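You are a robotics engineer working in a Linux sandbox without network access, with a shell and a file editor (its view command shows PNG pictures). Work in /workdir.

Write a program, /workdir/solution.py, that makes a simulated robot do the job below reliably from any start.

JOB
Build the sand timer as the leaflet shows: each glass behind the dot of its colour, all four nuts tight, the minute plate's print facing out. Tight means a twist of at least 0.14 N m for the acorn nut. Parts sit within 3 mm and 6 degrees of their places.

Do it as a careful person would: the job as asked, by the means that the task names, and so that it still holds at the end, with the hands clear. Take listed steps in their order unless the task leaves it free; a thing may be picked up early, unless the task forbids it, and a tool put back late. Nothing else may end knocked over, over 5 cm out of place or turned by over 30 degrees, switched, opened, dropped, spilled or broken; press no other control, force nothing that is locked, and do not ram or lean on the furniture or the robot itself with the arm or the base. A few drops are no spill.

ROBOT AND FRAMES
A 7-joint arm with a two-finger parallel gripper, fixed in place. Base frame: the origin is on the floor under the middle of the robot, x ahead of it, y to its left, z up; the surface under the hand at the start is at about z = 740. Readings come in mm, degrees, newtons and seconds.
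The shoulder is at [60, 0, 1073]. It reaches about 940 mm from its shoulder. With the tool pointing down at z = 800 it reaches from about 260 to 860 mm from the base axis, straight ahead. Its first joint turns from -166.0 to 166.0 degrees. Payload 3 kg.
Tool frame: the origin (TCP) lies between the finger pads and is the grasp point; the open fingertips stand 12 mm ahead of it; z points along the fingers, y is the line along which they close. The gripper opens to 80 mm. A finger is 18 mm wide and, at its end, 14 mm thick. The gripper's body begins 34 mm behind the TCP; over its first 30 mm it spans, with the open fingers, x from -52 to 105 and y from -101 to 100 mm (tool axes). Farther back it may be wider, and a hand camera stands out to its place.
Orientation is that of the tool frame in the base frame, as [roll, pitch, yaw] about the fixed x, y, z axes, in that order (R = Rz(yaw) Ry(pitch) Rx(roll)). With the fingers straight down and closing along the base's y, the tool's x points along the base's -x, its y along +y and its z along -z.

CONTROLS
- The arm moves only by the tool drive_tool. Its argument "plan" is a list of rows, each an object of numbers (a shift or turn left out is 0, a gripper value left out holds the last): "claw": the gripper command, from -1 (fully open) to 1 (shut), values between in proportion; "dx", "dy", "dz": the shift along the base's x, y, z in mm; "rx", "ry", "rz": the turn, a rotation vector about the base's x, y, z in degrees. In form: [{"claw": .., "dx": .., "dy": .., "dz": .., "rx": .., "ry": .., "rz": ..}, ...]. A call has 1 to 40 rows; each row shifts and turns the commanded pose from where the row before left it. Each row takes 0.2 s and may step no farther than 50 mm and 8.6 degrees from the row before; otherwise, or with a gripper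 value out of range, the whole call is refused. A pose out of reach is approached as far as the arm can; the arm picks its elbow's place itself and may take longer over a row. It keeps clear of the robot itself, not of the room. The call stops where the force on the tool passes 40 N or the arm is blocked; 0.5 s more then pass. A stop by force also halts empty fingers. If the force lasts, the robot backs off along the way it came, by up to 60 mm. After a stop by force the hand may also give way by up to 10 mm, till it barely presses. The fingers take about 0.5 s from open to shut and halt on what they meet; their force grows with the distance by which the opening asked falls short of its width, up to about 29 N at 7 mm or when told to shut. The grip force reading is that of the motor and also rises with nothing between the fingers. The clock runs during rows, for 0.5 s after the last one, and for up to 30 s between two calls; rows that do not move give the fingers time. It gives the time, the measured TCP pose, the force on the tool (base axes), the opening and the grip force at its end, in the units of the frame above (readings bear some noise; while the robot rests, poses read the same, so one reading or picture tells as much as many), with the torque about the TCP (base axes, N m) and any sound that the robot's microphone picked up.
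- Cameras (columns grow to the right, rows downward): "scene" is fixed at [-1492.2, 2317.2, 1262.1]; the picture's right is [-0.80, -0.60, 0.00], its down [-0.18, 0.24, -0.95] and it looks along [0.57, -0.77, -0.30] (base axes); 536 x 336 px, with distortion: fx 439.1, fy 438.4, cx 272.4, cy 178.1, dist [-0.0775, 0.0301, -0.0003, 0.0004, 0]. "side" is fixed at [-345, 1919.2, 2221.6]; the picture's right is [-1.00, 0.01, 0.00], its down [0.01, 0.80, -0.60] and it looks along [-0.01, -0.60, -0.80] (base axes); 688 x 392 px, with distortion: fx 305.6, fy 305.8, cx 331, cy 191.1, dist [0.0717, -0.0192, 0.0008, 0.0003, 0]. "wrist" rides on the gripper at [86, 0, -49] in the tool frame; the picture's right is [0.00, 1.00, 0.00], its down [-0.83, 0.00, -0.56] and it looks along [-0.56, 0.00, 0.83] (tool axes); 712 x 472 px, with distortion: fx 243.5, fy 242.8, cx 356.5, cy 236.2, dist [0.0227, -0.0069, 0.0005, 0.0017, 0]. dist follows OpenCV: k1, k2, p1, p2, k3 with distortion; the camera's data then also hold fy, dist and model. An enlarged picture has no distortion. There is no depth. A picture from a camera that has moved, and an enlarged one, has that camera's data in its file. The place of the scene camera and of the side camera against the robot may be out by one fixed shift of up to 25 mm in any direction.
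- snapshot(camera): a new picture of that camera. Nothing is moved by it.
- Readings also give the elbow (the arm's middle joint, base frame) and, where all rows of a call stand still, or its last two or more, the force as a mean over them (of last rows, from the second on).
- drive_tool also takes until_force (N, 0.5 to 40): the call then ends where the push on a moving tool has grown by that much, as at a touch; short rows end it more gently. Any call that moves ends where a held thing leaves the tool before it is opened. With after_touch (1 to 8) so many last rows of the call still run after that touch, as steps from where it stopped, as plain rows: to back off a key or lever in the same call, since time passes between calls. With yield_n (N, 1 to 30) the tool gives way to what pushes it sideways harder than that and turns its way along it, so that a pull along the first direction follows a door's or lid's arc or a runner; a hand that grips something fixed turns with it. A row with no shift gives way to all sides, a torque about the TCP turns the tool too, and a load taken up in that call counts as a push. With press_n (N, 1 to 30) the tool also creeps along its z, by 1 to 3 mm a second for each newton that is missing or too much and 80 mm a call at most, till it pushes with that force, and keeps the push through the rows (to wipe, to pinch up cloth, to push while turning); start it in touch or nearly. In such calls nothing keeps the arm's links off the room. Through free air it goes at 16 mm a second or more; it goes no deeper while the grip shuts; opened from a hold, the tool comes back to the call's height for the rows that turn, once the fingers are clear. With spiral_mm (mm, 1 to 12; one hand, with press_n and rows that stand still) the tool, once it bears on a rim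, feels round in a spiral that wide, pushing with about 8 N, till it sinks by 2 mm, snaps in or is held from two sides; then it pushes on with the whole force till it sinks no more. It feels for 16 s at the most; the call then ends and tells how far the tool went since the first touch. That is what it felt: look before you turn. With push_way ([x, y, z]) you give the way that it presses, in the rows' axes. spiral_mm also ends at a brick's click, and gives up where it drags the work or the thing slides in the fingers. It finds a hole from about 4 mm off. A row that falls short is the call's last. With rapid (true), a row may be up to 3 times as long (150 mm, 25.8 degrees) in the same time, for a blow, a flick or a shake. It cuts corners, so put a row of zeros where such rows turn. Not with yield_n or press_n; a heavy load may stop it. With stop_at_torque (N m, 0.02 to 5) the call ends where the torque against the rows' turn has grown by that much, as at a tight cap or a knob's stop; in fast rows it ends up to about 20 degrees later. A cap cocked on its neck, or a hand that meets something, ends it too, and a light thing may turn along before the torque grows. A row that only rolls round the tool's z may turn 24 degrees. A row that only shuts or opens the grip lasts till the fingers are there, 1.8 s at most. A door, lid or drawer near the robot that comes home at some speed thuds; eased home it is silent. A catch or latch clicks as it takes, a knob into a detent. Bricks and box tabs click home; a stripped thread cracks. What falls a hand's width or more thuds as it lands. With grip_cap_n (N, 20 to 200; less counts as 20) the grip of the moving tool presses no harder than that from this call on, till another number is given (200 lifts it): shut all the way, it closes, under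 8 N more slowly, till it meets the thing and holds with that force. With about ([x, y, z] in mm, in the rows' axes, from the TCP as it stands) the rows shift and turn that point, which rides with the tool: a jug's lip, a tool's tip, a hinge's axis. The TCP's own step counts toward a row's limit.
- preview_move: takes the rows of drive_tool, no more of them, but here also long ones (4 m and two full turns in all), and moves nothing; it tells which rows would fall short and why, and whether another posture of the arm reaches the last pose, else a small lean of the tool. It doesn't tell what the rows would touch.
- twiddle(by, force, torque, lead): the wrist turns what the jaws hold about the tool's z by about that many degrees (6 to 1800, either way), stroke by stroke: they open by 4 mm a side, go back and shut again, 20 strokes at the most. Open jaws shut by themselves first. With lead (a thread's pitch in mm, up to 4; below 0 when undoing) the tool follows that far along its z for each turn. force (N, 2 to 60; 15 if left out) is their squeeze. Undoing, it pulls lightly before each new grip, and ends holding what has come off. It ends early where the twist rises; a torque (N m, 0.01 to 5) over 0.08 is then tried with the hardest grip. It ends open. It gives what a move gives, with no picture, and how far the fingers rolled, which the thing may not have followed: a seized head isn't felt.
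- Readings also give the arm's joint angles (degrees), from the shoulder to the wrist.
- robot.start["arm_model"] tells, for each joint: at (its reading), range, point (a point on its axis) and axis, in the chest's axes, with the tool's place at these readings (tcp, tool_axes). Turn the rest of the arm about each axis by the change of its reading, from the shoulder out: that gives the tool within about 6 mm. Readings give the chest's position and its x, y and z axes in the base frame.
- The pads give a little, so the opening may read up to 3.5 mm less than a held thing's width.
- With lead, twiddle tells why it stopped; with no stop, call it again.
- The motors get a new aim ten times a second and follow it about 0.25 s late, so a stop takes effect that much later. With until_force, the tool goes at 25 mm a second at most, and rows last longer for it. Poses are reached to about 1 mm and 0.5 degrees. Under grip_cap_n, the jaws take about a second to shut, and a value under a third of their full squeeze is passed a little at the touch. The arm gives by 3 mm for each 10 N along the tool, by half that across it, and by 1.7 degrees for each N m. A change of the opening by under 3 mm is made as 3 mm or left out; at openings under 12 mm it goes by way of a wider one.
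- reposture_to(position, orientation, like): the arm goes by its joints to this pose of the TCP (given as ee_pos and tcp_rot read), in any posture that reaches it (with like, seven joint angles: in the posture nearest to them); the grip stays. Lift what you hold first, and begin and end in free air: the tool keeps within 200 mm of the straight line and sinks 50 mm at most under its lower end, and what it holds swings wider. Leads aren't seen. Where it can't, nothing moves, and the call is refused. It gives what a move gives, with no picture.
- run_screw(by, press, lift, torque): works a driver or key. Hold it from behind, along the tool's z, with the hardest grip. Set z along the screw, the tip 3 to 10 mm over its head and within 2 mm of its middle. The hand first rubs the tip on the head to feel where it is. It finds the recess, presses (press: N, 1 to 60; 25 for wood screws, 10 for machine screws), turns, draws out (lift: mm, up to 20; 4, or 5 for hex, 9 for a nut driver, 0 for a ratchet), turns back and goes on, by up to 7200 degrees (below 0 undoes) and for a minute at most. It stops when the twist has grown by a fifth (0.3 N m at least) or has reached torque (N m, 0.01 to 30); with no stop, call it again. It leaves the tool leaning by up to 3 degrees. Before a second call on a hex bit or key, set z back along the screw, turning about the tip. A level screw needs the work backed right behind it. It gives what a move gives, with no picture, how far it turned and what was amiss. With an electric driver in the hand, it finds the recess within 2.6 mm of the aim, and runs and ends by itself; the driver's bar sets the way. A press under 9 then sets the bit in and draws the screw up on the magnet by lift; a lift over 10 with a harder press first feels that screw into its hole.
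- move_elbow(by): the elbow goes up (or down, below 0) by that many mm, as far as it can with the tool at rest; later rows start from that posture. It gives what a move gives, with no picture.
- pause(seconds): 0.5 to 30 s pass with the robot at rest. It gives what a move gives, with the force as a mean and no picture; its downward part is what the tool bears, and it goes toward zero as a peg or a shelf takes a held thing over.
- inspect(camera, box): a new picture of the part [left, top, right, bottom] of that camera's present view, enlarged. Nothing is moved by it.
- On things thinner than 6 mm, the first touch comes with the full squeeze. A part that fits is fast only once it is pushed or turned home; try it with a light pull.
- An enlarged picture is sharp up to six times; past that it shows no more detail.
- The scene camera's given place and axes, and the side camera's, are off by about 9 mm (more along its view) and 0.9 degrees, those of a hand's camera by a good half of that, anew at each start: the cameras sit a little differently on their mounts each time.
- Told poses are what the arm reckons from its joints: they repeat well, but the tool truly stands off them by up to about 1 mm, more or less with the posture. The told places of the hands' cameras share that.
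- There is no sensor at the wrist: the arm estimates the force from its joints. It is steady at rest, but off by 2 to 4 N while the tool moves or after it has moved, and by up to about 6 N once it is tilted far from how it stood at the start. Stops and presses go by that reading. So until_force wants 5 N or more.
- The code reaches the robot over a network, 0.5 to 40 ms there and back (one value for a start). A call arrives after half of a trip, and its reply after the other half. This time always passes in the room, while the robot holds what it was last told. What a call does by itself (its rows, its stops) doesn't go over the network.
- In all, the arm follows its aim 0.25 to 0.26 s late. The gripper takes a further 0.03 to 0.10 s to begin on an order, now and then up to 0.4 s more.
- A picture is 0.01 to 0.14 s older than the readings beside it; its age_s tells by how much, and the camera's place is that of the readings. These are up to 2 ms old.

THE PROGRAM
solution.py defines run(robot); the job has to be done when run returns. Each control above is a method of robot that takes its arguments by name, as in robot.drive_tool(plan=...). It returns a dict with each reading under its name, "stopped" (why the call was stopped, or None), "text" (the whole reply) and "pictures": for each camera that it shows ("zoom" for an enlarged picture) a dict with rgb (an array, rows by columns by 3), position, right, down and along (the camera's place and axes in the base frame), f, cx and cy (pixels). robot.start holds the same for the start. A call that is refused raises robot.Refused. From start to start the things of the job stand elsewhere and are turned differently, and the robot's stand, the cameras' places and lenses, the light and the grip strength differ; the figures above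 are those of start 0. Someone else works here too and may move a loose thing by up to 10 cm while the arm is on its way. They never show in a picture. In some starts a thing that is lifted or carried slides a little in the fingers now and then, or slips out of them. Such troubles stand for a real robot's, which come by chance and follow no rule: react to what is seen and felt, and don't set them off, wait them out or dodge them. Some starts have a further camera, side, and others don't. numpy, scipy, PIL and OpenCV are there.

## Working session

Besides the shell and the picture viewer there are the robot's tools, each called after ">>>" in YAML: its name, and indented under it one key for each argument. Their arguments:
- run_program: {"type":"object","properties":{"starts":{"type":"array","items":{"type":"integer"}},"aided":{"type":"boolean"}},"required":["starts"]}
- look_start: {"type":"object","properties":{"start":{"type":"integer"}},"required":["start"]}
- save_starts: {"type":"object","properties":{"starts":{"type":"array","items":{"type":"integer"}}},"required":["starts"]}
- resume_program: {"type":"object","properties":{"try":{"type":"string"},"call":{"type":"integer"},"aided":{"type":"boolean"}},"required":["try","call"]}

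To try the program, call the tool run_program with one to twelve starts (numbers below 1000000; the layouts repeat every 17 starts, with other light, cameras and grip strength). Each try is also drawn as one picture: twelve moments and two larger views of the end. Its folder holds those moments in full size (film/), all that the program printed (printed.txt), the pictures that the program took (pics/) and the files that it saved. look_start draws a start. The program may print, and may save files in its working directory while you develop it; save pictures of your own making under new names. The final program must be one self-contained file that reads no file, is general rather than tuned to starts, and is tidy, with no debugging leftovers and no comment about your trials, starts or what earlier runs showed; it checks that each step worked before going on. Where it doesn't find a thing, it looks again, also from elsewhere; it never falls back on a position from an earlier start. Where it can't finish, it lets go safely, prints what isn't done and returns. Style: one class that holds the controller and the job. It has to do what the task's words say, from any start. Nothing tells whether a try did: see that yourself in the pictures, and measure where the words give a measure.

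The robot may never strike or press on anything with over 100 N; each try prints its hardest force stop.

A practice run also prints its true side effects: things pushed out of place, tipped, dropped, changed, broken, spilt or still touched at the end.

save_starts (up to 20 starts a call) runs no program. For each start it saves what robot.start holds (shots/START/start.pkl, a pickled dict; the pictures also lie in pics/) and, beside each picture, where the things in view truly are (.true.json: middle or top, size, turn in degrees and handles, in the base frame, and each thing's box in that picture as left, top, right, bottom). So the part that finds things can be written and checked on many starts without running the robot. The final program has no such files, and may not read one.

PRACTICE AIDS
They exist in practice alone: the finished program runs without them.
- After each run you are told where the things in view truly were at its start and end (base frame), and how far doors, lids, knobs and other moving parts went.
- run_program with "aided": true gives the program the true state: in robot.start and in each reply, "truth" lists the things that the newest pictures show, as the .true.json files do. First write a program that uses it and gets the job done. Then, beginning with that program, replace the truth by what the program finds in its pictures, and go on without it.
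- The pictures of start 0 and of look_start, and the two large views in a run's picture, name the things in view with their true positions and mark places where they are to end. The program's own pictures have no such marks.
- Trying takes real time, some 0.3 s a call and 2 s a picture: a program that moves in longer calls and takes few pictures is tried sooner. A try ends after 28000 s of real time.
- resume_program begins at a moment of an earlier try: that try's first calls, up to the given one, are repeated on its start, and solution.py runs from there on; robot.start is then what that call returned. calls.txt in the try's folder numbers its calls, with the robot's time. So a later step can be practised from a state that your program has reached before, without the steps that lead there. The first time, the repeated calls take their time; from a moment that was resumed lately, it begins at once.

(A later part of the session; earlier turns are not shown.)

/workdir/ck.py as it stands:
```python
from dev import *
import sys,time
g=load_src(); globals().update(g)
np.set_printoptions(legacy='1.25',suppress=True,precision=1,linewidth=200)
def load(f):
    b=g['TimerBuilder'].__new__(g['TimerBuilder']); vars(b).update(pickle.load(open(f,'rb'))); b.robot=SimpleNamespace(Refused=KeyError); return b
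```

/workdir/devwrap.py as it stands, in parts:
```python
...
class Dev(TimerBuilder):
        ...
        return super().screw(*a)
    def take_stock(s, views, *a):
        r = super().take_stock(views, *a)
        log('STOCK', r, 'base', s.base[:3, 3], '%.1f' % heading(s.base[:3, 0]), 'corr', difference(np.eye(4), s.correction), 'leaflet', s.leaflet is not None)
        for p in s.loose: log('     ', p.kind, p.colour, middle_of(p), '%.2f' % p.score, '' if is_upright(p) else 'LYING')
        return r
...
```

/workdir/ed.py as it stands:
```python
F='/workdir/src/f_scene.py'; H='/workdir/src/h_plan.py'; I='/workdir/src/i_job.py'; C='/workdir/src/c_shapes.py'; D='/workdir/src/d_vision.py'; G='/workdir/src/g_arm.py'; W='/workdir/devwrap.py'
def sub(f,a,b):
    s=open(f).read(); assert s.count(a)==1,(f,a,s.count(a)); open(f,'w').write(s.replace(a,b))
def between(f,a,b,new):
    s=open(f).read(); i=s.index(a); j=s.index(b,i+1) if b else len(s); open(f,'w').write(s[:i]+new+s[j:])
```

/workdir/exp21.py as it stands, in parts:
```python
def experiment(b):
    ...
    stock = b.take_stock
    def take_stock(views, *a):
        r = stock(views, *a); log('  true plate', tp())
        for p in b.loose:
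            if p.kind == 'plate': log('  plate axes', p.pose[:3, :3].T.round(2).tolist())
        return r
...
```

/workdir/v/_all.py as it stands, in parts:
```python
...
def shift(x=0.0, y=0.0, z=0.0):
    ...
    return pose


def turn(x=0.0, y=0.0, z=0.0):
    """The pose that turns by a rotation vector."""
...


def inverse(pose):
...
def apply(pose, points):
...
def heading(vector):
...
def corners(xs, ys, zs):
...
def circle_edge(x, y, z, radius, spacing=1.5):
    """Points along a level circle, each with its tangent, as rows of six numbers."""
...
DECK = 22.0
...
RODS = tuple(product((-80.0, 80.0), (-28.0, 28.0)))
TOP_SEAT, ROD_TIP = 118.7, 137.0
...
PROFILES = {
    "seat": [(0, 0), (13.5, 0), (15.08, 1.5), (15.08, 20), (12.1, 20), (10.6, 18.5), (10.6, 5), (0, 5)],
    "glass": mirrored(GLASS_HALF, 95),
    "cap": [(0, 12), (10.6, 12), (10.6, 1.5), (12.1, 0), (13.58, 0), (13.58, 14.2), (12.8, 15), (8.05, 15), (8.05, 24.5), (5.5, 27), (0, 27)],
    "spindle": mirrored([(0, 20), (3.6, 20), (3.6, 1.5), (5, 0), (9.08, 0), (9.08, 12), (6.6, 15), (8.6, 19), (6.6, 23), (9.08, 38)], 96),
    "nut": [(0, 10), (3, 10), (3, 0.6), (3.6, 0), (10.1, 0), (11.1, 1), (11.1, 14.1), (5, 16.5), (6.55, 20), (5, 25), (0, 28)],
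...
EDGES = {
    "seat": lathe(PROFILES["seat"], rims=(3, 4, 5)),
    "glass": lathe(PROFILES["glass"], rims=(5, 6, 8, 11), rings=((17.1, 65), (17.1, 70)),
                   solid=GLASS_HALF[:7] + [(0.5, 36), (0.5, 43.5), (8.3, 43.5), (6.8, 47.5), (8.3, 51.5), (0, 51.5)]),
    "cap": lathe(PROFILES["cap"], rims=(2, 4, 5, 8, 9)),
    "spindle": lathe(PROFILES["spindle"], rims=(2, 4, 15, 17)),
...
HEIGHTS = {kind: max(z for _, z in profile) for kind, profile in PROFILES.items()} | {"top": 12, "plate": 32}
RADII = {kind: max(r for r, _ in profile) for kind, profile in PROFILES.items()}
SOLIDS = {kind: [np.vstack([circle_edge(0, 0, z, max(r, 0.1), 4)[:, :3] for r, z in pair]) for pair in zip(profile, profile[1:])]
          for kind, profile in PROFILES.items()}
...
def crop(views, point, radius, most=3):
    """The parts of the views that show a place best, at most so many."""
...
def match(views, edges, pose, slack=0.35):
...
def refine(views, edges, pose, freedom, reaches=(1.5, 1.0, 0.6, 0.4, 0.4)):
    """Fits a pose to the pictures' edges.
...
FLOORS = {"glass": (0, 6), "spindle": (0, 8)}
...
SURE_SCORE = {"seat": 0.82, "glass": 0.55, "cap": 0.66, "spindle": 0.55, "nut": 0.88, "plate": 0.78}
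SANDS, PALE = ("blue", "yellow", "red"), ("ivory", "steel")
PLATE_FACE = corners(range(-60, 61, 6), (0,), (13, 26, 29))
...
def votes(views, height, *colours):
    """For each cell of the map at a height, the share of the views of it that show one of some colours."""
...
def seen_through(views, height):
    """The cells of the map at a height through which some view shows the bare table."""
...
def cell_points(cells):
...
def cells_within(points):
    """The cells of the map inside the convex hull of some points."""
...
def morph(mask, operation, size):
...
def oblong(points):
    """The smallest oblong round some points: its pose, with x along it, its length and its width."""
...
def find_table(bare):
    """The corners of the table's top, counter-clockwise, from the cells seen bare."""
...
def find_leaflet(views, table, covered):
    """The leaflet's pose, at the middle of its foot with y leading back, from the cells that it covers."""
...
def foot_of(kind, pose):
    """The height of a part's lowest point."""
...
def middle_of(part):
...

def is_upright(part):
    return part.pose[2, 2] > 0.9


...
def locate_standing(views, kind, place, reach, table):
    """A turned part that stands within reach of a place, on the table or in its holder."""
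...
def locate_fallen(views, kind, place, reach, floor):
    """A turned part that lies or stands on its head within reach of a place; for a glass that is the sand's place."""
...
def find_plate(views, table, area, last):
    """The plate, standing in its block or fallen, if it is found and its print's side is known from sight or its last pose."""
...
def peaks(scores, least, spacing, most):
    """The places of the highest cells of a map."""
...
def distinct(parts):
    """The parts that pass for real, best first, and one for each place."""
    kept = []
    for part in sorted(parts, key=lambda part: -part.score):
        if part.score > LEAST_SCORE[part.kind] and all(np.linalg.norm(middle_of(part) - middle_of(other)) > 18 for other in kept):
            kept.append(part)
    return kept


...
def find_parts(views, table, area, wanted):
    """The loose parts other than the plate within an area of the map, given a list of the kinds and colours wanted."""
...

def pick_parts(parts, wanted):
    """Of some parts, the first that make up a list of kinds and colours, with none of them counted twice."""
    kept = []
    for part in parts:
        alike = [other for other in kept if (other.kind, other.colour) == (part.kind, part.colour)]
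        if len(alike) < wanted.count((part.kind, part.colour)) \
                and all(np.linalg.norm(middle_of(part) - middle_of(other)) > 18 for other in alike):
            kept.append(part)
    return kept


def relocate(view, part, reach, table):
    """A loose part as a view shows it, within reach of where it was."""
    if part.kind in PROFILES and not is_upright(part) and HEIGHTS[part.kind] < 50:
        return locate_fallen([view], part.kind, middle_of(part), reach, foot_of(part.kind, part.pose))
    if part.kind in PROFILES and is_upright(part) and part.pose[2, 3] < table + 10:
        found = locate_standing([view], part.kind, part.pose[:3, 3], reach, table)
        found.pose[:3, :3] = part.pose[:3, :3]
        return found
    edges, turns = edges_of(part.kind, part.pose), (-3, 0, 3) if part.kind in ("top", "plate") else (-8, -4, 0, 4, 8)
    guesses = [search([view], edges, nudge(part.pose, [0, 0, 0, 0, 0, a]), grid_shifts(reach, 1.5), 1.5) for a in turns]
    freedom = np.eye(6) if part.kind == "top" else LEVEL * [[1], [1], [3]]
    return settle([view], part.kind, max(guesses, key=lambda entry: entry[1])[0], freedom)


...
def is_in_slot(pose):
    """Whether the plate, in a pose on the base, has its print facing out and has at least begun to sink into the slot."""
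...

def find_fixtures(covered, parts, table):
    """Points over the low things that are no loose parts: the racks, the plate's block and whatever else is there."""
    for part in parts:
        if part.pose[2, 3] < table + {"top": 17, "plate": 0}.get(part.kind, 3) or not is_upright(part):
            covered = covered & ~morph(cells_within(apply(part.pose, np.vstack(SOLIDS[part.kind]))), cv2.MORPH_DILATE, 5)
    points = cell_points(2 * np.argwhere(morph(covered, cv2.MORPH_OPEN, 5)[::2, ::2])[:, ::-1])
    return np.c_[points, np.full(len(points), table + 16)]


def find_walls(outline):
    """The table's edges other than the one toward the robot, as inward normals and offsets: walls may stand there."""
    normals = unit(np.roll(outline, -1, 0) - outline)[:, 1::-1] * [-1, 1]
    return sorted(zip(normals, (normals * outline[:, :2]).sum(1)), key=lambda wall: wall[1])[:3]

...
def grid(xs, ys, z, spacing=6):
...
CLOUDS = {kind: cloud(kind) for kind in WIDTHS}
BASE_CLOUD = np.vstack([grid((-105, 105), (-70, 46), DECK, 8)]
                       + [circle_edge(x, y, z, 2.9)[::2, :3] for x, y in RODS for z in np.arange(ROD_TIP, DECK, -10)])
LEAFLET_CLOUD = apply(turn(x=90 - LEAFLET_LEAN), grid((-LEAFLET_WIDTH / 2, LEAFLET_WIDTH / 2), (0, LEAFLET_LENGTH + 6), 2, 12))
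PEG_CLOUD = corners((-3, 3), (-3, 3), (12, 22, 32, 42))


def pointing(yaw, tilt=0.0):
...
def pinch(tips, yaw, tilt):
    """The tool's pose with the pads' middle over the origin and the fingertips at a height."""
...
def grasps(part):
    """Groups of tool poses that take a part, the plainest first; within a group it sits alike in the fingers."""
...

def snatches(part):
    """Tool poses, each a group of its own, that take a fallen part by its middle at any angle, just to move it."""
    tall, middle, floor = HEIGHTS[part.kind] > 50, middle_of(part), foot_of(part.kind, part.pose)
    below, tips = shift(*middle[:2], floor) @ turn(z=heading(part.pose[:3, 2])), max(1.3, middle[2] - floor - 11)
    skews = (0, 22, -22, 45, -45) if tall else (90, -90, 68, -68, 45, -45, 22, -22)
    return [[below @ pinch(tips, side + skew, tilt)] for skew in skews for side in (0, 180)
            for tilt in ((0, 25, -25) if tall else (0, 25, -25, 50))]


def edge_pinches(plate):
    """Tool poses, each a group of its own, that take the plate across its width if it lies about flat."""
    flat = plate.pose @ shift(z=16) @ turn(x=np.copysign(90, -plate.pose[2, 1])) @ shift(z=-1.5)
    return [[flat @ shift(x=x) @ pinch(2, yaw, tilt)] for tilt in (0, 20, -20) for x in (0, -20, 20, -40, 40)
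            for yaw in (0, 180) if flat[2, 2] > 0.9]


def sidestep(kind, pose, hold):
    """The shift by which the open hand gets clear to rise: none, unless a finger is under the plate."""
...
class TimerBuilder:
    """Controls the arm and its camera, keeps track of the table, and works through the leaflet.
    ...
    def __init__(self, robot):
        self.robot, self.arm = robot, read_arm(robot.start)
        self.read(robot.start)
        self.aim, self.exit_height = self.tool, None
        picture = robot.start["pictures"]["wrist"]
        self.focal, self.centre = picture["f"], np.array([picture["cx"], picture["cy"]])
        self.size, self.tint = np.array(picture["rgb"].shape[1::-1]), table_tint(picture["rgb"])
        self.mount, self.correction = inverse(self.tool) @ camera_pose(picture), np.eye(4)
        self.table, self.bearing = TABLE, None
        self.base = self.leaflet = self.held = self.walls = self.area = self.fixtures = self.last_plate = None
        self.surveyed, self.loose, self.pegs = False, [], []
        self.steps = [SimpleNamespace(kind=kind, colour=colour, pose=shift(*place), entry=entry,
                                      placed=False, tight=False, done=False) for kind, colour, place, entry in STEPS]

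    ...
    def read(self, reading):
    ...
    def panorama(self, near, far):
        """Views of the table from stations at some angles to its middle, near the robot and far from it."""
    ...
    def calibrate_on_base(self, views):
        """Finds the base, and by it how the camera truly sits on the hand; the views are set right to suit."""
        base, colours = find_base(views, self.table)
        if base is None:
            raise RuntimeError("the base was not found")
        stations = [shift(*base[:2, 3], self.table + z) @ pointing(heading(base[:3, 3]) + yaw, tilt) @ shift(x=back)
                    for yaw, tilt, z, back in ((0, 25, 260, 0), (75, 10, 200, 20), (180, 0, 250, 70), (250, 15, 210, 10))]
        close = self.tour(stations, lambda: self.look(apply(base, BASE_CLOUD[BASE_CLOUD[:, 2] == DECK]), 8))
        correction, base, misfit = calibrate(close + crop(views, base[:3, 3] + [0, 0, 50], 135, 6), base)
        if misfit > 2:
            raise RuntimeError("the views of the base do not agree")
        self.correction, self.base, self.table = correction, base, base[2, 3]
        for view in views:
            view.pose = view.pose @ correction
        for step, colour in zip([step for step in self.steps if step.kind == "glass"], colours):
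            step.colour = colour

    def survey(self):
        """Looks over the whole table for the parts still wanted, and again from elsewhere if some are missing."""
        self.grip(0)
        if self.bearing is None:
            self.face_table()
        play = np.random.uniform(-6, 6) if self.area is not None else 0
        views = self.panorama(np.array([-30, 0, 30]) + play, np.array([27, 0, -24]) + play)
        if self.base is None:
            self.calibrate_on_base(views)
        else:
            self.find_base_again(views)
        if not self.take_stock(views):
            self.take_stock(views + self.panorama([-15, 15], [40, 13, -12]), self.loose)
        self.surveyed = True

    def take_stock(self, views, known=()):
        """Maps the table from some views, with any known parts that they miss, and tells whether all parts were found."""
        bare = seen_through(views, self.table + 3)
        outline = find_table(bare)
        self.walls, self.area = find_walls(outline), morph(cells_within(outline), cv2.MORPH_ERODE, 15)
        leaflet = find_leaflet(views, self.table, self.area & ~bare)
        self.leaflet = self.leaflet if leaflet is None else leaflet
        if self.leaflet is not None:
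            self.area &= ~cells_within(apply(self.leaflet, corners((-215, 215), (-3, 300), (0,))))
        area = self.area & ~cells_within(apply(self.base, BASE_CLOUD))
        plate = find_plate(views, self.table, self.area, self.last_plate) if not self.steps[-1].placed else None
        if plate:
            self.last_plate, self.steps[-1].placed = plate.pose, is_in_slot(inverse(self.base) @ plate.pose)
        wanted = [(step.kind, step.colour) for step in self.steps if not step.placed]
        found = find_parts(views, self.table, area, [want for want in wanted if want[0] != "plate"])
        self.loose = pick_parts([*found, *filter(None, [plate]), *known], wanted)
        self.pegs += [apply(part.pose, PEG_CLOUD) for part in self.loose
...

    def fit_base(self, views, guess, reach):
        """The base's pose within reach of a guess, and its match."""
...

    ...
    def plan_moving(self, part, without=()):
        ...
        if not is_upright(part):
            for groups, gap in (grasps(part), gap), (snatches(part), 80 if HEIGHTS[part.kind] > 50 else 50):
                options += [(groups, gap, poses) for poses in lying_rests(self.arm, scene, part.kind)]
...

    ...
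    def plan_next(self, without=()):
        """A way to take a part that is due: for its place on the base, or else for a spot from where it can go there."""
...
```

View /workdir/v/m.png

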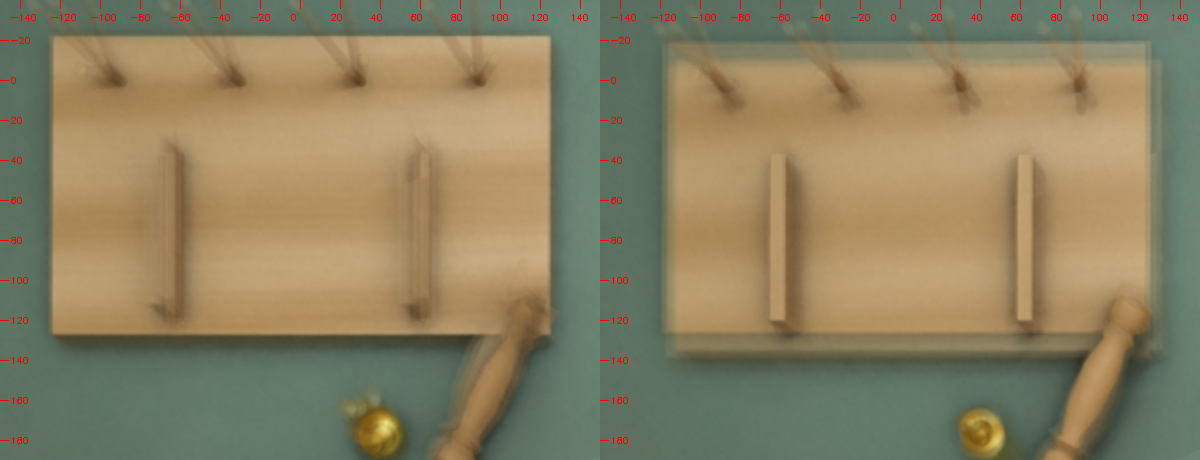

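```bash
cd /workdir; python - <<'E'
from ed import *
sub(H,'''BASE_CLOUD = np.vstack([grid((-105, 105), (-70, 46), DECK, 8)]
                       + [circle_edge(x, y, z, 2.9)[::2, :3] for x, y in RODS for z in np.arange(ROD_TIP, DECK, -10)])
''','''DECK_CLOUD = grid((-105, 105), (-70, 46), DECK, 8)
BASE_CLOUD = np.vstack([DECK_CLOUD] + [circle_edge(x, y, z, 2.9)[::2, :3] for x, y in RODS for z in np.arange(ROD_TIP, DECK, -10)])
''')
sub(H,'''PEG_CLOUD = corners((-3, 3), (-3, 3), (12, 22, 32, 42))
''','''PEG_CLOUD = corners((-3, 3), (-3, 3), (12, 22, 32, 42))
BOARD_CLOUD = np.vstack([grid((-125, 125), (-22, 127), -0.5)] + [grid((x - 4, x + 4), (36, 120), 10) for x in (-62, 62)])
''')
between(H,'def snatches(part):','def edge_pinches','''def snatches(part):
    """Pairs of grasps and an opening that take a fallen part just to move it: askew by its middle, or anywhere along it."""
    kind, floor = part.kind, foot_of(part.kind, part.pose)

    def groups(alongs, skews, tilts):
        points = apply(part.pose, corners((0,), (0,), HEIGHTS[kind] / 2 + np.array(alongs)))
        tips = np.maximum(floor + 1.8, points[:, 2] - min(11, RADII[kind] - 1.8))
        return [[shift(*point[:2]) @ pinch(tip, heading(part.pose[:3, 2]) + side + skew, tilt)]
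                for point, tip in zip(points, tips) for skew in skews for side in (0, 180) for tilt in tilts]

    if HEIGHTS[kind] < 50:
        return [(groups([0], (90, -90, 68, -68, 45, -45, 22, -22, 0), (0, 25, -25, 50)), 50)]
    return [(groups([0], (0, 22, -22, 45, -45), (0, 25, -25)), 80),
            (groups((0, 20, -20, 41, -41), [0], (0, 25, -25)), 2 * RADII[kind] + 12)]


''')
sub(I,'''            for groups, gap in (grasps(part), gap), (snatches(part), 80 if HEIGHTS[part.kind] > 50 else 50):''',
'''            for groups, gap in [(grasps(part), gap)] + snatches(part):''')
s=open(I).read().replace("BASE_CLOUD[BASE_CLOUD[:, 2] == DECK]","DECK_CLOUD"); open(I,'w').write(s)
sub(I,'''        shapes = [DECK_CLOUD] + [apply(step.pose, CLOUDS["top"]) for step in self.steps
                                                           if step.placed and step.kind == "top"]
''','''        shapes = [DECK_CLOUD] + [apply(step.pose, CLOUDS["top"]) for step in self.steps if step.placed and step.kind == "top"]
''')
sub(I,"self.base = self.leaflet = self.held = self.walls = self.area = self.fixtures = self.last_plate = None",
      "self.base = self.leaflet = self.board = self.walls = self.area = self.fixtures = self.held = self.last_plate = None")
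sub(I,"self.take_stock(views + self.panorama([-15, 15], [40, 13, -12]), self.loose)","self.take_stock(views + self.panorama([-15, 15], [40, 13, -12]), again=True)")
between(I,'''    def take_stock(self, views, known=()):''','''    def fit_base(self''','''    def take_stock(self, views, again=False):
        """Maps the table from some views, and tells whether all parts were found; a second search goes further."""
        bare = seen_through(views, self.table + 3)
        outline = find_table(bare)
        self.walls, self.area = find_walls(outline), morph(cells_within(outline), cv2.MORPH_ERODE, 15)
        leaflet = find_leaflet(views, self.table, self.area & ~bare)
        self.leaflet = self.leaflet if leaflet is None else leaflet
        if self.leaflet is not None:
            self.area &= ~cells_within(apply(self.leaflet, corners((-215, 215), (-3, 300), (0,))))
        area = self.area & ~cells_within(apply(self.base, BASE_CLOUD))
        plate = find_plate(views, self.table, self.area, self.last_plate) if not self.steps[-1].placed else None
        if plate:
            self.last_plate, self.steps[-1].placed = plate.pose, is_in_slot(inverse(self.base) @ plate.pose)
        wanted = [(step.kind, step.colour) for step in self.steps if not step.placed]
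        found = find_parts(views, self.table, area, [want for want in wanted if want[0] != "plate"])
        found += [plate] * bool(plate) + self.loose * again
        faces = self.faces(found)
        self.loose = pick_parts([part for part in found if not is_buried(part, faces)], wanted)
        if again:
            self.loose = pick_parts(self.loose + self.find_strays(views, faces, wanted), wanted)
        self.pegs += [apply(part.pose, PEG_CLOUD) for part in self.loose
                      if part.kind == "spindle" and is_upright(part) and part.pose[2, 3] > self.table + 4]
        if self.board is None and self.pegs:
            self.board = find_board(self.pegs, ~bare, self.table)
        self.fixtures = find_fixtures(area & ~bare, self.loose, self.board, self.table)
        return len(self.loose) == len(wanted) and self.leaflet is not None

    def faces(self, parts):
        """Points over each raised face on which a dropped part may come to lie: the base's, the top's and the board's."""
        tops = [part.pose for part in parts if part.kind == "top"][:1]
        tops += [self.base @ step.pose for step in self.steps if step.placed and step.kind == "top"]
        boards = [] if self.board is None else [apply(self.board, corners((-125, 125), (-22, 127), (0,)))]
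        return [apply(self.base, DECK_CLOUD)] + [apply(pose, CLOUDS["top"]) for pose in tops] + boards

    def find_strays(self, views, faces, wanted):
        """The turned parts still missing that lie on or against other things, other than those in their places."""
        floors = [(self.table, self.area)] + [(face[:, 2].mean(), cells_within(face)) for face in faces]
        there = [(part.kind, part.colour) for part in self.loose]
        strays = [part for kind, colour in set(wanted) if kind in PROFILES and there.count((kind, colour)) < wanted.count((kind, colour))
                  for floor, area in floors for part in locate_strays(views, floor, area, kind, colour)]
        placed = [SimpleNamespace(kind=step.kind, pose=self.base @ step.pose) for step in self.steps if step.placed]
        return [part for part in distinct(strays) if not any(part.kind == other.kind and coincide(part, other) for other in placed)]

''')
sub(F,'''def is_upright(part):''','''def coincide(part, other):
    return np.linalg.norm(middle_of(part) - middle_of(other)) < 18


def is_upright(part):''')
sub(F,"all(np.linalg.norm(middle_of(part) - middle_of(other)) > 18 for other in kept):","not any(coincide(part, other) for other in kept):")
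sub(F,''' \\
                and all(np.linalg.norm(middle_of(part) - middle_of(other)) > 18 for other in alike):''',''' and not any(coincide(part, other) for other in alike):''')
sub(F,'''def pick_parts(parts, wanted):''','''def is_buried(part, faces):
    """Whether a fit puts a turned part under one of some raised faces, on which it must then truly lie."""
    return part.kind in PROFILES and any(foot_of(part.kind, part.pose) < face[:, 2].mean() - 4
                                         and (cells_within(face) & cells_within(middle_of(part)[None])).any() for face in faces)


def locate_strays(views, floor, area, kind, colour):
    """The sure fits of a turned part, level or propped, wherever an area of the map shows its colour just over a floor."""
    level, edges, found = floor + RADII[kind], EDGES[kind], []
    shown = votes(views, level, colour) * (area & ~seen_through(views, level))
    for seed in peaks(cv2.blur(shown, (5, 5)), 0.4, 30, 50):
        fits = [locate_fallen(views, kind, seed, 21, floor)]
        if HEIGHTS[kind] < 50:
            fits.append(locate_standing(views, kind, seed, 21, floor))
        for fit in fits:
            near = crop(views, middle_of(fit), HEIGHTS[kind] / 2 + 15)
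            propped = refine(near, edges, fit.pose, 2 * np.eye(6), (3, 2, 1, 0.6, 0.4))
            scores = [match(near, edges, fit.pose, 0.5), match(near, edges, propped, 0.5) - 0.08]
            fit.pose, fit.score, fit.colour = (fit.pose, propped)[np.argmax(scores)], max(scores), colour
        found += [fit for fit in fits if fit.score > STRAY_SCORE]
    return found


def pick_parts(parts, wanted):''')
sub(F,'''SANDS, PALE =''','''STRAY_SCORE = 0.6
SANDS, PALE =''')
sub(F,"is_upright(part) and part.pose[2, 3] < table + 10:","is_upright(part) and part.pose[2, 3] < table + (10 if part.kind in FLOORS else 5):")
between(F,'def find_fixtures(','def find_walls','''def find_board(pegs, covered, table):
    """The peg board's pose, on its face midway along its row of pegs, or None if the pegs don't span that row."""
    pose, length, width = oblong(np.mean(pegs, axis=1))
    poses = [shift(z=table + FLOORS["spindle"][1]) @ pose @ turn(z=a) for a in (0, 180)]
    best = max(poses, key=lambda pose: (covered & cells_within(apply(pose, BOARD_CLOUD))).sum())
    return best if abs(length - 183) < 4 and width < 8 else None


def find_fixtures(covered, parts, board, table):
    """Points over the low things that are no loose parts: the peg board, the rack, the plate's block and whatever else."""
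    board = np.zeros((0, 3)) if board is None else apply(board, BOARD_CLOUD)
    known = [apply(part.pose, np.vstack(SOLIDS[part.kind])) for part in parts
             if part.pose[2, 3] < table + {"top": 17, "plate": 0}.get(part.kind, 3) or not is_upright(part)]
    for shape in filter(len, known + [board]):
        covered = covered & ~morph(cells_within(shape), cv2.MORPH_DILATE, 5)
    points = cell_points(2 * np.argwhere(morph(covered, cv2.MORPH_OPEN, 5)[::2, ::2])[:, ::-1])
    return np.vstack([np.c_[points, np.full(len(points), table + 16)], board])


''')
sub(W,'''    def take_stock(s, views, *a):
        r = super().take_stock(views, *a)''','''    def take_stock(s, views, **a):
        r = super().take_stock(views, **a)''')
for f in ('exp20.py','exp21.py'):
  sub('/workdir/'+f,'''    def take_stock(views, *a):
        r = stock(views, *a);''','''    def take_stock(views, **a):
        r = stock(views, **a);''')
E
cat > t56.py <<'E'
from ck import *
views,st=pickle.load(open('v/s220.pkl','rb'))
b=TimerBuilder.__new__(TimerBuilder); vars(b).update(st); b.board=None; b.robot=SimpleNamespace(Refused=KeyError)
print(b.take_stock(views[:6]), b.board[:3,3],heading(b.board[:3,0]))
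g['STRAY_SCORE']=0.0
real=g['locate_strays']
def spy(views,floor,area,kind,colour):
    t=time.process_time(); r=real(views,floor,area,kind,colour); print(floor,kind,len(r),'%.1f s'%(time.process_time()-t))
    for p in sorted(r,key=lambda p:-p.score)[:5]: print('    %.2f'%p.score,middle_of(p),p.pose[:3,2].round(2).tolist())
    return [p for p in r if p.score>.6]
g['locate_strays']=spy
print(b.take_stock(views,again=True))
for p in b.loose: print(p.kind,middle_of(p),'%.2f'%p.score)
t=time.process_time(); w=b.plan_next(); print(w and (w.pose[:3,3],w.gap,w.merit,w.pose[:3,2]),time.process_time()-t)
E
python t56.py
```

```text
False [ 769.5 -287.7  748. ] 97.08211851119997
739.9938125628386 spindle 50 83.4 s
    0.55 [775.    4.2 749.1] [-0.1, 0.99, 0.0]
    0.53 [774.9   8.5 749.1] [-0.1, 0.99, 0.0]
    0.44 [ 696.8 -360.2  749.1] [0.99, 0.1, 0.0]
    0.44 [ 696.4 -360.   749.1] [0.99, 0.1, 0.0]
    0.43 [ 693.3 -360.6  749.1] [0.99, 0.1, 0.0]
761.9313382550537 spindle 7 11.0 s
    0.34 [433.3 181.4 771. ] [-0.95, 0.32, 0.0]
    0.30 [457.8 160.4 771. ] [-0.68, 0.73, 0.0]
    0.29 [514.7 105.2 771. ] [1.0, 0.1, 0.0]
    0.27 [443.8 137.1 771. ] [0.68, 0.74, 0.0]
    0.26 [482.4  78.5 771. ] [0.95, 0.31, 0.0]
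753.3396391040528 spindle 0 0.2 s
747.9938125628386 spindle 35 58.2 s
    0.45 [ 695.4 -357.4  757.1] [0.99, 0.11, 0.0]
    0.45 [ 695.4 -357.4  757.1] [0.99, 0.11, 0.0]
    0.43 [ 703.5 -357.1  757.1] [0.99, 0.11, 0.0]
    0.42 [ 699.3 -357.4  757.1] [0.99, 0.12, 0.0]
    0.37 [ 622.2 -201.2  757.1] [0.86, 0.5, 0.0]
False
top [647.4 -49.1 747.3] 0.96
nut [ 590.1 -269.5  754. ] 0.91
nut [505.5 -16.5 751.1] 0.86
nut [486.7 -79.8 751.1] 0.85
nut [ 535.9 -346.2  751.1] 0.83
plate [785.6   8.5 761. ] 0.94
None 4.454000000464475e-05
```

```bash
cd /workdir; ls; wc -l src/*; diff -rq src src_v9; cat mk.sh
```

```text
__pycache__
brief.py
ck.py
dev.py
devwrap.py
ed.py
endm.sh
exp10.py
exp11.py
exp12.py
exp13.py
exp14.py
exp15.py
exp16.py
exp17.py
exp18.py
exp19.py
exp20.py
exp21.py
exp8.py
exp9.py
exp_common.py
lib0.py
m2.py
m3.py
m4.py
m5.py
m6.py
m7.py
m8.py
meas.py
mk.sh
mont.py
mz.py
p1.py
p2.py
p3.py
p4.py
p5.py
pics
rs.py
runs
shots
solution.py
src
src_v1
src_v2
src_v3
src_v4
src_v5
src_v6
src_v7
src_v8
src_v8pre
src_v9
start0
summ.py
sv.py
sv2.py
t1.py
t10.py
t11.py
t12.py
t13.py
t14.py
t15.py
t16.py
t17.py
t18.py
t19.py
t2.py
t20.py
t21.py
t22.py
t23.py
t24.py
t25.py
t26.py
t27.py
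t28.py
t29.py
t3.py
t30.py
t31.py
t32.py
t33.py
t34.py
t35.py
t36.py
t37.py
t38.py
t39.py
t4.py
t40.py
t41.py
t42.py
t43.py
t44.py
t45.py
t46.py
t47.py
t48.py
t49.py
t5.py
t50.py
t50b.py
t50c.py
t51.py
t52.py
t53.py
t54.py
t55.py
t56.py
t6.py
t7.py
t8.py
t9.py
v
    13 src/a_head.py
    68 src/b_geom.py
   168 src/c_shapes.py
   169 src/d_vision.py
    30 src/e_hand.py
   573 src/f_scene.py
    68 src/g_arm.py
   322 src/h_plan.py
   801 src/i_job.py
  2212 total
Files src/f_scene.py and src_v9/f_scene.py differ
Files src/h_plan.py and src_v9/h_plan.py differ
Files src/i_job.py and src_v9/i_job.py differ
#!/bin/bash
# usage: mk.sh "dict(...)" [experiment file]   |  mk.sh final
cd /workdir
if [ "$1" = final ]; then cat src/*.py > solution.py; else { cat src/*.py; echo; echo "OPT = ${1:-dict()}"; cat devwrap.py; [ -n "$2" ] && cat $2; } > solution.py; fi
python -m py_compile solution.py && wc -l solution.py
```

```bash
cd /workdir; cat src/a_head* src/b_geom* src/c_shapes*
```

```text
"""Builds the sand timer in the leaflet's order, guided by the wrist camera and by touch.

Lengths are in mm, angles in degrees, and poses are 4 x 4 matrices in the robot's base frame.
"""
from itertools import permutations, product
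from types import SimpleNamespace

import cv2
import numpy as np
from scipy.optimize import least_squares
from scipy.spatial import ConvexHull, KDTree
from scipy.spatial.transform import Rotation


# ---------------------------------------------------------------- geometry

def shift(x=0.0, y=0.0, z=0.0):
    pose = np.eye(4)
    pose[:3, 3] = x, y, z
    return pose


def turn(x=0.0, y=0.0, z=0.0):
    """The pose that turns by a rotation vector."""
    pose = np.eye(4)
    pose[:3, :3] = Rotation.from_rotvec([x, y, z], degrees=True).as_matrix()
    return pose


def inverse(pose):
    result = np.eye(4)
    result[:3, :3] = pose[:3, :3].T
    result[:3, 3] = -pose[:3, :3].T @ pose[:3, 3]
    return result


def apply(pose, points):
    return np.asarray(points, float) @ pose[:3, :3].T + pose[:3, 3]


def nudge(pose, step):
    """Shifts a pose by step[:3] and turns it about its own origin by step[3:], in base axes."""
    result = turn(*step[3:]) @ pose
    result[:3, 3] = pose[:3, 3] + step[:3]
    return result


def difference(start, goal):
    """The step with which nudge leads from start to goal."""
    rotation = Rotation.from_matrix(goal[:3, :3] @ start[:3, :3].T).as_rotvec(degrees=True)
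    return np.r_[goal[:3, 3] - start[:3, 3], rotation]


def heading(vector):
    return np.degrees(np.arctan2(vector[1], vector[0]))


def unit(vector):
    return vector / np.maximum(np.linalg.norm(vector, axis=-1, keepdims=True), 1e-9)


def angle_between(a, b):
    return np.degrees(np.arccos(np.clip(unit(np.asarray(a, float)) @ unit(np.asarray(b, float)), -1, 1)))


def corners(xs, ys, zs):
    return np.array(list(product(xs, ys, zs)), float)


def circle_edge(x, y, z, radius, spacing=1.5):
    """Points along a level circle, each with its tangent, as rows of six numbers."""
    a = np.linspace(0, 2 * np.pi, max(12, int(2 * np.pi * radius / spacing)), endpoint=False)
    return np.c_[x + radius * np.cos(a), y + radius * np.sin(a), z + 0 * a, -np.sin(a), np.cos(a), 0 * a]


def line_edge(a, b, spacing=3.0):
    a, b = np.asarray(a, float), np.asarray(b, float)
    count = max(1, int(np.linalg.norm(b - a) / spacing))
    points = a + np.outer((np.arange(count) + 0.5) / count, b - a)
    return np.c_[points, np.tile(unit(b - a), (count, 1))]


# ---------------------------------------------------------------- the kit

def mirrored(half, length):
    return half + [(r, length - z) for r, z in reversed(half)]


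def lathe(profile, rims, rings=(), solid=None):
    """The edges of a turned part, as a function of the eye's place.

    The profile lists (radius, height) from the bottom's middle round to the top's middle. Rims are the indices
    of its sharp corners, rings are further circles, and solid is the part of it that can't be seen through.
    """
    profile = np.array(profile, float)
    raster = np.zeros((1100, 220), np.uint8)
    cv2.fillPoly(raster, [np.round(np.array(solid or profile) * 10 + [0, 20]).astype(np.int32)], 1)
    raster = cv2.erode(raster, np.ones((5, 5), np.uint8))
    slope = unit(np.diff(profile, axis=0))
    normals = np.c_[slope[:, 1], -slope[:, 0]]
    steps = np.r_[np.arange(0.4, 4, 0.4), np.arange(4, 36, 1.0), np.arange(36, 100, 2.5)]

    def edges(eye):
        rows = [circle_edge(0, 0, z, r) for r, z in rings]
        for i, (r, z) in enumerate(profile[1:-1], 1):
            if r > 0:
                rim = circle_edge(0, 0, z, r, 1.2)
                sight = eye - rim[:, :3]
                facing = np.c_[(sight[:, :2] * rim[:, :2]).sum(1) / r, sight[:, 2]] @ normals[i - 1:i + 1].T > 0
                rows.append(rim[facing.any(1) if i in rims else facing[:, 0] != facing[:, 1]])
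        for (r0, z0), (r1, z1), (nr, nz) in zip(profile, profile[1:], normals):
            cosine = (nr * r0 - nz * (eye[2] - z0)) / (nr * np.hypot(*eye[:2]) + 1e-9)
            if nr > 0.1 and abs(cosine) < 1:
                for a in np.radians(heading(eye)) + np.arccos(cosine) * np.array([-1, 1]):
                    c, s = np.cos(a), np.sin(a)
                    rows.append(line_edge([r0 * c, r0 * s, z0], [r1 * c, r1 * s, z1], 1.2))
        rows = np.vstack(rows)
        ray = rows[:, None, :3] + steps[:, None] * unit(eye - rows[:, :3])[:, None]
        column = np.minimum(np.hypot(ray[..., 0], ray[..., 1]) * 10, 219).astype(int)
        return rows[~raster[np.clip(ray[..., 2] * 10 + 20, 0, 1099).astype(int), column].any(1)]

    return edges


def slab_edges(outline, low, high, eye):
    """The edges that an eye sees of a slab whose outline runs counter-clockwise."""
    rows = []
    near, far = (high, low) if eye[2] > (low + high) / 2 else (low, high)
    for a, b in zip(outline, np.roll(outline, -1, 0)):
        rows.append(line_edge([*a, near], [*b, near]))
        if (b - a)[1] * (eye[0] - a[0]) > (b - a)[0] * (eye[1] - a[1]):
            rows.append(line_edge([*a, far], [*b, far]))
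    return np.vstack(rows)


def four_quarters(quarter):
    half = quarter + [(-x, y) for x, y in reversed(quarter)]
    return np.array(half + [(-x, -y) for x, y in half], float)


# The base's frame lies on the table under the middle pocket; x runs along it and -y is its front.
DECK = 22.0
POCKETS = (-46.0, 0.0, 46.0)
RODS = tuple(product((-80.0, 80.0), (-28.0, 28.0)))
TOP_SEAT, ROD_TIP = 118.7, 137.0
DOT_Y, SLOT_Y, SLOT_END, SLOT_DEPTH = -30.0, -57.0, 65.7, 8.0
BASE_OUTLINE = four_quarters([(105, 46), (103.4, 52), (99, 56.4), (93, 58)]) - [0, 12]
TOP_OUTLINE = four_quarters([(94, 37), (92.5, 40.5), (89, 42), (67.5, 42), (64.5, 40.6), (53, 26.5), (50, 25)])
LEAFLET_WIDTH, LEAFLET_LENGTH, LEAFLET_LEAN = 422.0, 300.0, 30.0
LEAFLET_CORNERS = apply(shift(z=4.5) @ turn(x=-LEAFLET_LEAN), corners((-LEAFLET_WIDTH / 2, LEAFLET_WIDTH / 2), (0,), (0, LEAFLET_LENGTH)))


def leaflet_edges(eye):
    left, top_left, right, top_right = LEAFLET_CORNERS
    return np.vstack([line_edge(left, right, 6), line_edge(left, top_left, 6), line_edge(right, top_right, 6)])


def base_edges(eye):
    """What shows of the base at every stage of the build: its rim, the dots and the slot."""
    rows = [line_edge([*a, DECK], [*b, DECK]) for a, b in zip(BASE_OUTLINE, np.roll(BASE_OUTLINE, -1, 0))]
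    rows += [circle_edge(x, DOT_Y, DECK, 7.5) for x in POCKETS]
    for side in (-1, 1):
        rows.append(line_edge([-64, SLOT_Y + 2 * side, DECK], [64, SLOT_Y + 2 * side, DECK]))
        rows.append(line_edge([side * SLOT_END, SLOT_Y - 1, DECK], [side * SLOT_END, SLOT_Y + 1, DECK], 0.6))
    return np.vstack(rows)


def bare_base_edges(eye):
    rows = [base_edges(eye)] + [circle_edge(x, 0, DECK, 15.6, 2) for x in POCKETS]
    for x, y in RODS:
        across = 2.9 * unit(np.cross(eye - [x, y, 0], [0, 0, 1]))
        rows += [line_edge([x, y, DECK + 3] + side * across, [x, y, ROD_TIP - 12] + side * across, 5) for side in (-1, 1)]
    return np.vstack(rows)


def top_edges(eye):
    face = 12.0 if eye[2] > 6 else 0.0
    holes = [circle_edge(x, 0, face, 9.0) for x in POCKETS] + [circle_edge(x, y, face, 3.8, 1.0) for x, y in RODS]
    return np.vstack([slab_edges(TOP_OUTLINE, 0, 12, eye)] + holes)


def tip_edges(eye):
    """The end of a rod, in a frame on the table under it: the thread's flanks and the narrower flat on top."""
    across = 2.95 * unit(np.cross(eye, [0, 0, 1]))
    flanks = [line_edge([0, 0, ROD_TIP - 5] + side * across, [0, 0, ROD_TIP - 2] + side * across, 0.4) for side in (-1, 1)]
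    flat = circle_edge(0, 0, ROD_TIP, 2, 0.2)
    return np.vstack([flat[flat[:, :2] @ eye[:2] < 0]] + flanks)


def unblocked(rows, eye, steps):
    """The edge points that the boxes round some steps' parts don't hide from an eye."""
    shapes = [apply(step.pose, np.vstack(SOLIDS[step.kind])) for step in steps]
    boxes = np.reshape([(shape.min(0), shape.max(0)) for shape in shapes], (-1, 2, 1, 3))
    shares = (boxes - rows[:, :3]) / (eye - rows[:, :3] + 1e-9)
    enter, leave = shares.min(1).max(-1), shares.max(1).min(-1)
    return rows[~((enter < leave) & (leave > 0)).any(0)]


def timer_edges(steps):
    """The edges that show of the base with the parts of some steps on it, as a function of the eye's place."""
    def edges(eye):
        rows = [unblocked(base_edges(eye), eye, steps)]
        if any(step.kind == "top" for step in steps):
            top = top_edges(eye - [0, 0, TOP_SEAT]) + [0, 0, TOP_SEAT, 0, 0, 0]
            rows.append(unblocked(top, eye, [step for step in steps if step.kind == "nut"]))
        return np.vstack(rows)

    return edges


def plate_edges(eye):
    """The plate's frame lies on the middle of its lower edge, with the print toward -y."""
    face = np.copysign(1.5, eye[1])
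    rows = [line_edge([-65, y, 32], [65, y, 32]) for y in (-1.5, 1.5)]
    for x in (-65, 65):
        rows += [line_edge([x, face, 9], [x, face, 32], 1), line_edge([x, -1.5, 32], [x, 1.5, 32], 1)]
    return np.vstack(rows)


def fallen_plate_edges(eye):
    flat = turn(x=90)
    rows = slab_edges(np.array([(-65, 0), (65, 0), (65, 32), (-65, 32)], float), -1.5, 1.5, eye @ flat[:3, :3])
    return np.c_[apply(flat, rows[:, :3]), apply(flat, rows[:, 3:])]


GLASS_HALF = [(0, 0), (9, 0), (10, 1), (10, 15), (15, 20), (17.1, 25), (17.1, 30), (14.3, 37.5), (8.3, 43.5), (6.8, 47.4)]
PROFILES = {
    "seat": [(0, 0), (13.5, 0), (15.08, 1.5), (15.08, 20), (12.1, 20), (10.6, 18.5), (10.6, 5), (0, 5)],
    "glass": mirrored(GLASS_HALF, 95),
    "cap": [(0, 12), (10.6, 12), (10.6, 1.5), (12.1, 0), (13.58, 0), (13.58, 14.2), (12.8, 15), (8.05, 15), (8.05, 24.5), (5.5, 27), (0, 27)],
    "spindle": mirrored([(0, 20), (3.6, 20), (3.6, 1.5), (5, 0), (9.08, 0), (9.08, 12), (6.6, 15), (8.6, 19), (6.6, 23), (9.08, 38)], 96),
    "nut": [(0, 10), (3, 10), (3, 0.6), (3.6, 0), (10.1, 0), (11.1, 1), (11.1, 14.1), (5, 16.5), (6.55, 20), (5, 25), (0, 28)],
}
EDGES = {
    "seat": lathe(PROFILES["seat"], rims=(3, 4, 5)),
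    "glass": lathe(PROFILES["glass"], rims=(5, 6, 8, 11), rings=((17.1, 65), (17.1, 70)),
                   solid=GLASS_HALF[:7] + [(0.5, 36), (0.5, 43.5), (8.3, 43.5), (6.8, 47.5), (8.3, 51.5), (0, 51.5)]),
    "cap": lathe(PROFILES["cap"], rims=(2, 4, 5, 8, 9)),
    "spindle": lathe(PROFILES["spindle"], rims=(2, 4, 15, 17)),
    "nut": lathe(PROFILES["nut"], rims=(2, 4, 6, 9)),
    "top": top_edges,
    "plate": plate_edges,
}
HEIGHTS = {kind: max(z for _, z in profile) for kind, profile in PROFILES.items()} | {"top": 12, "plate": 32}
RADII = {kind: max(r for r, _ in profile) for kind, profile in PROFILES.items()}
SOLIDS = {kind: [np.vstack([circle_edge(0, 0, z, max(r, 0.1), 4)[:, :3] for r, z in pair]) for pair in zip(profile, profile[1:])]
          for kind, profile in PROFILES.items()}
SOLIDS["top"] = [corners((-94, -56), (-42, 42), (0, 12)), corners((-56, 56), (-25, 25), (0, 12)), corners((56, 94), (-42, 42), (0, 12))]
SOLIDS["plate"] = [corners((-65, 65), (-1.5, 1.5), (0, 32))]
```

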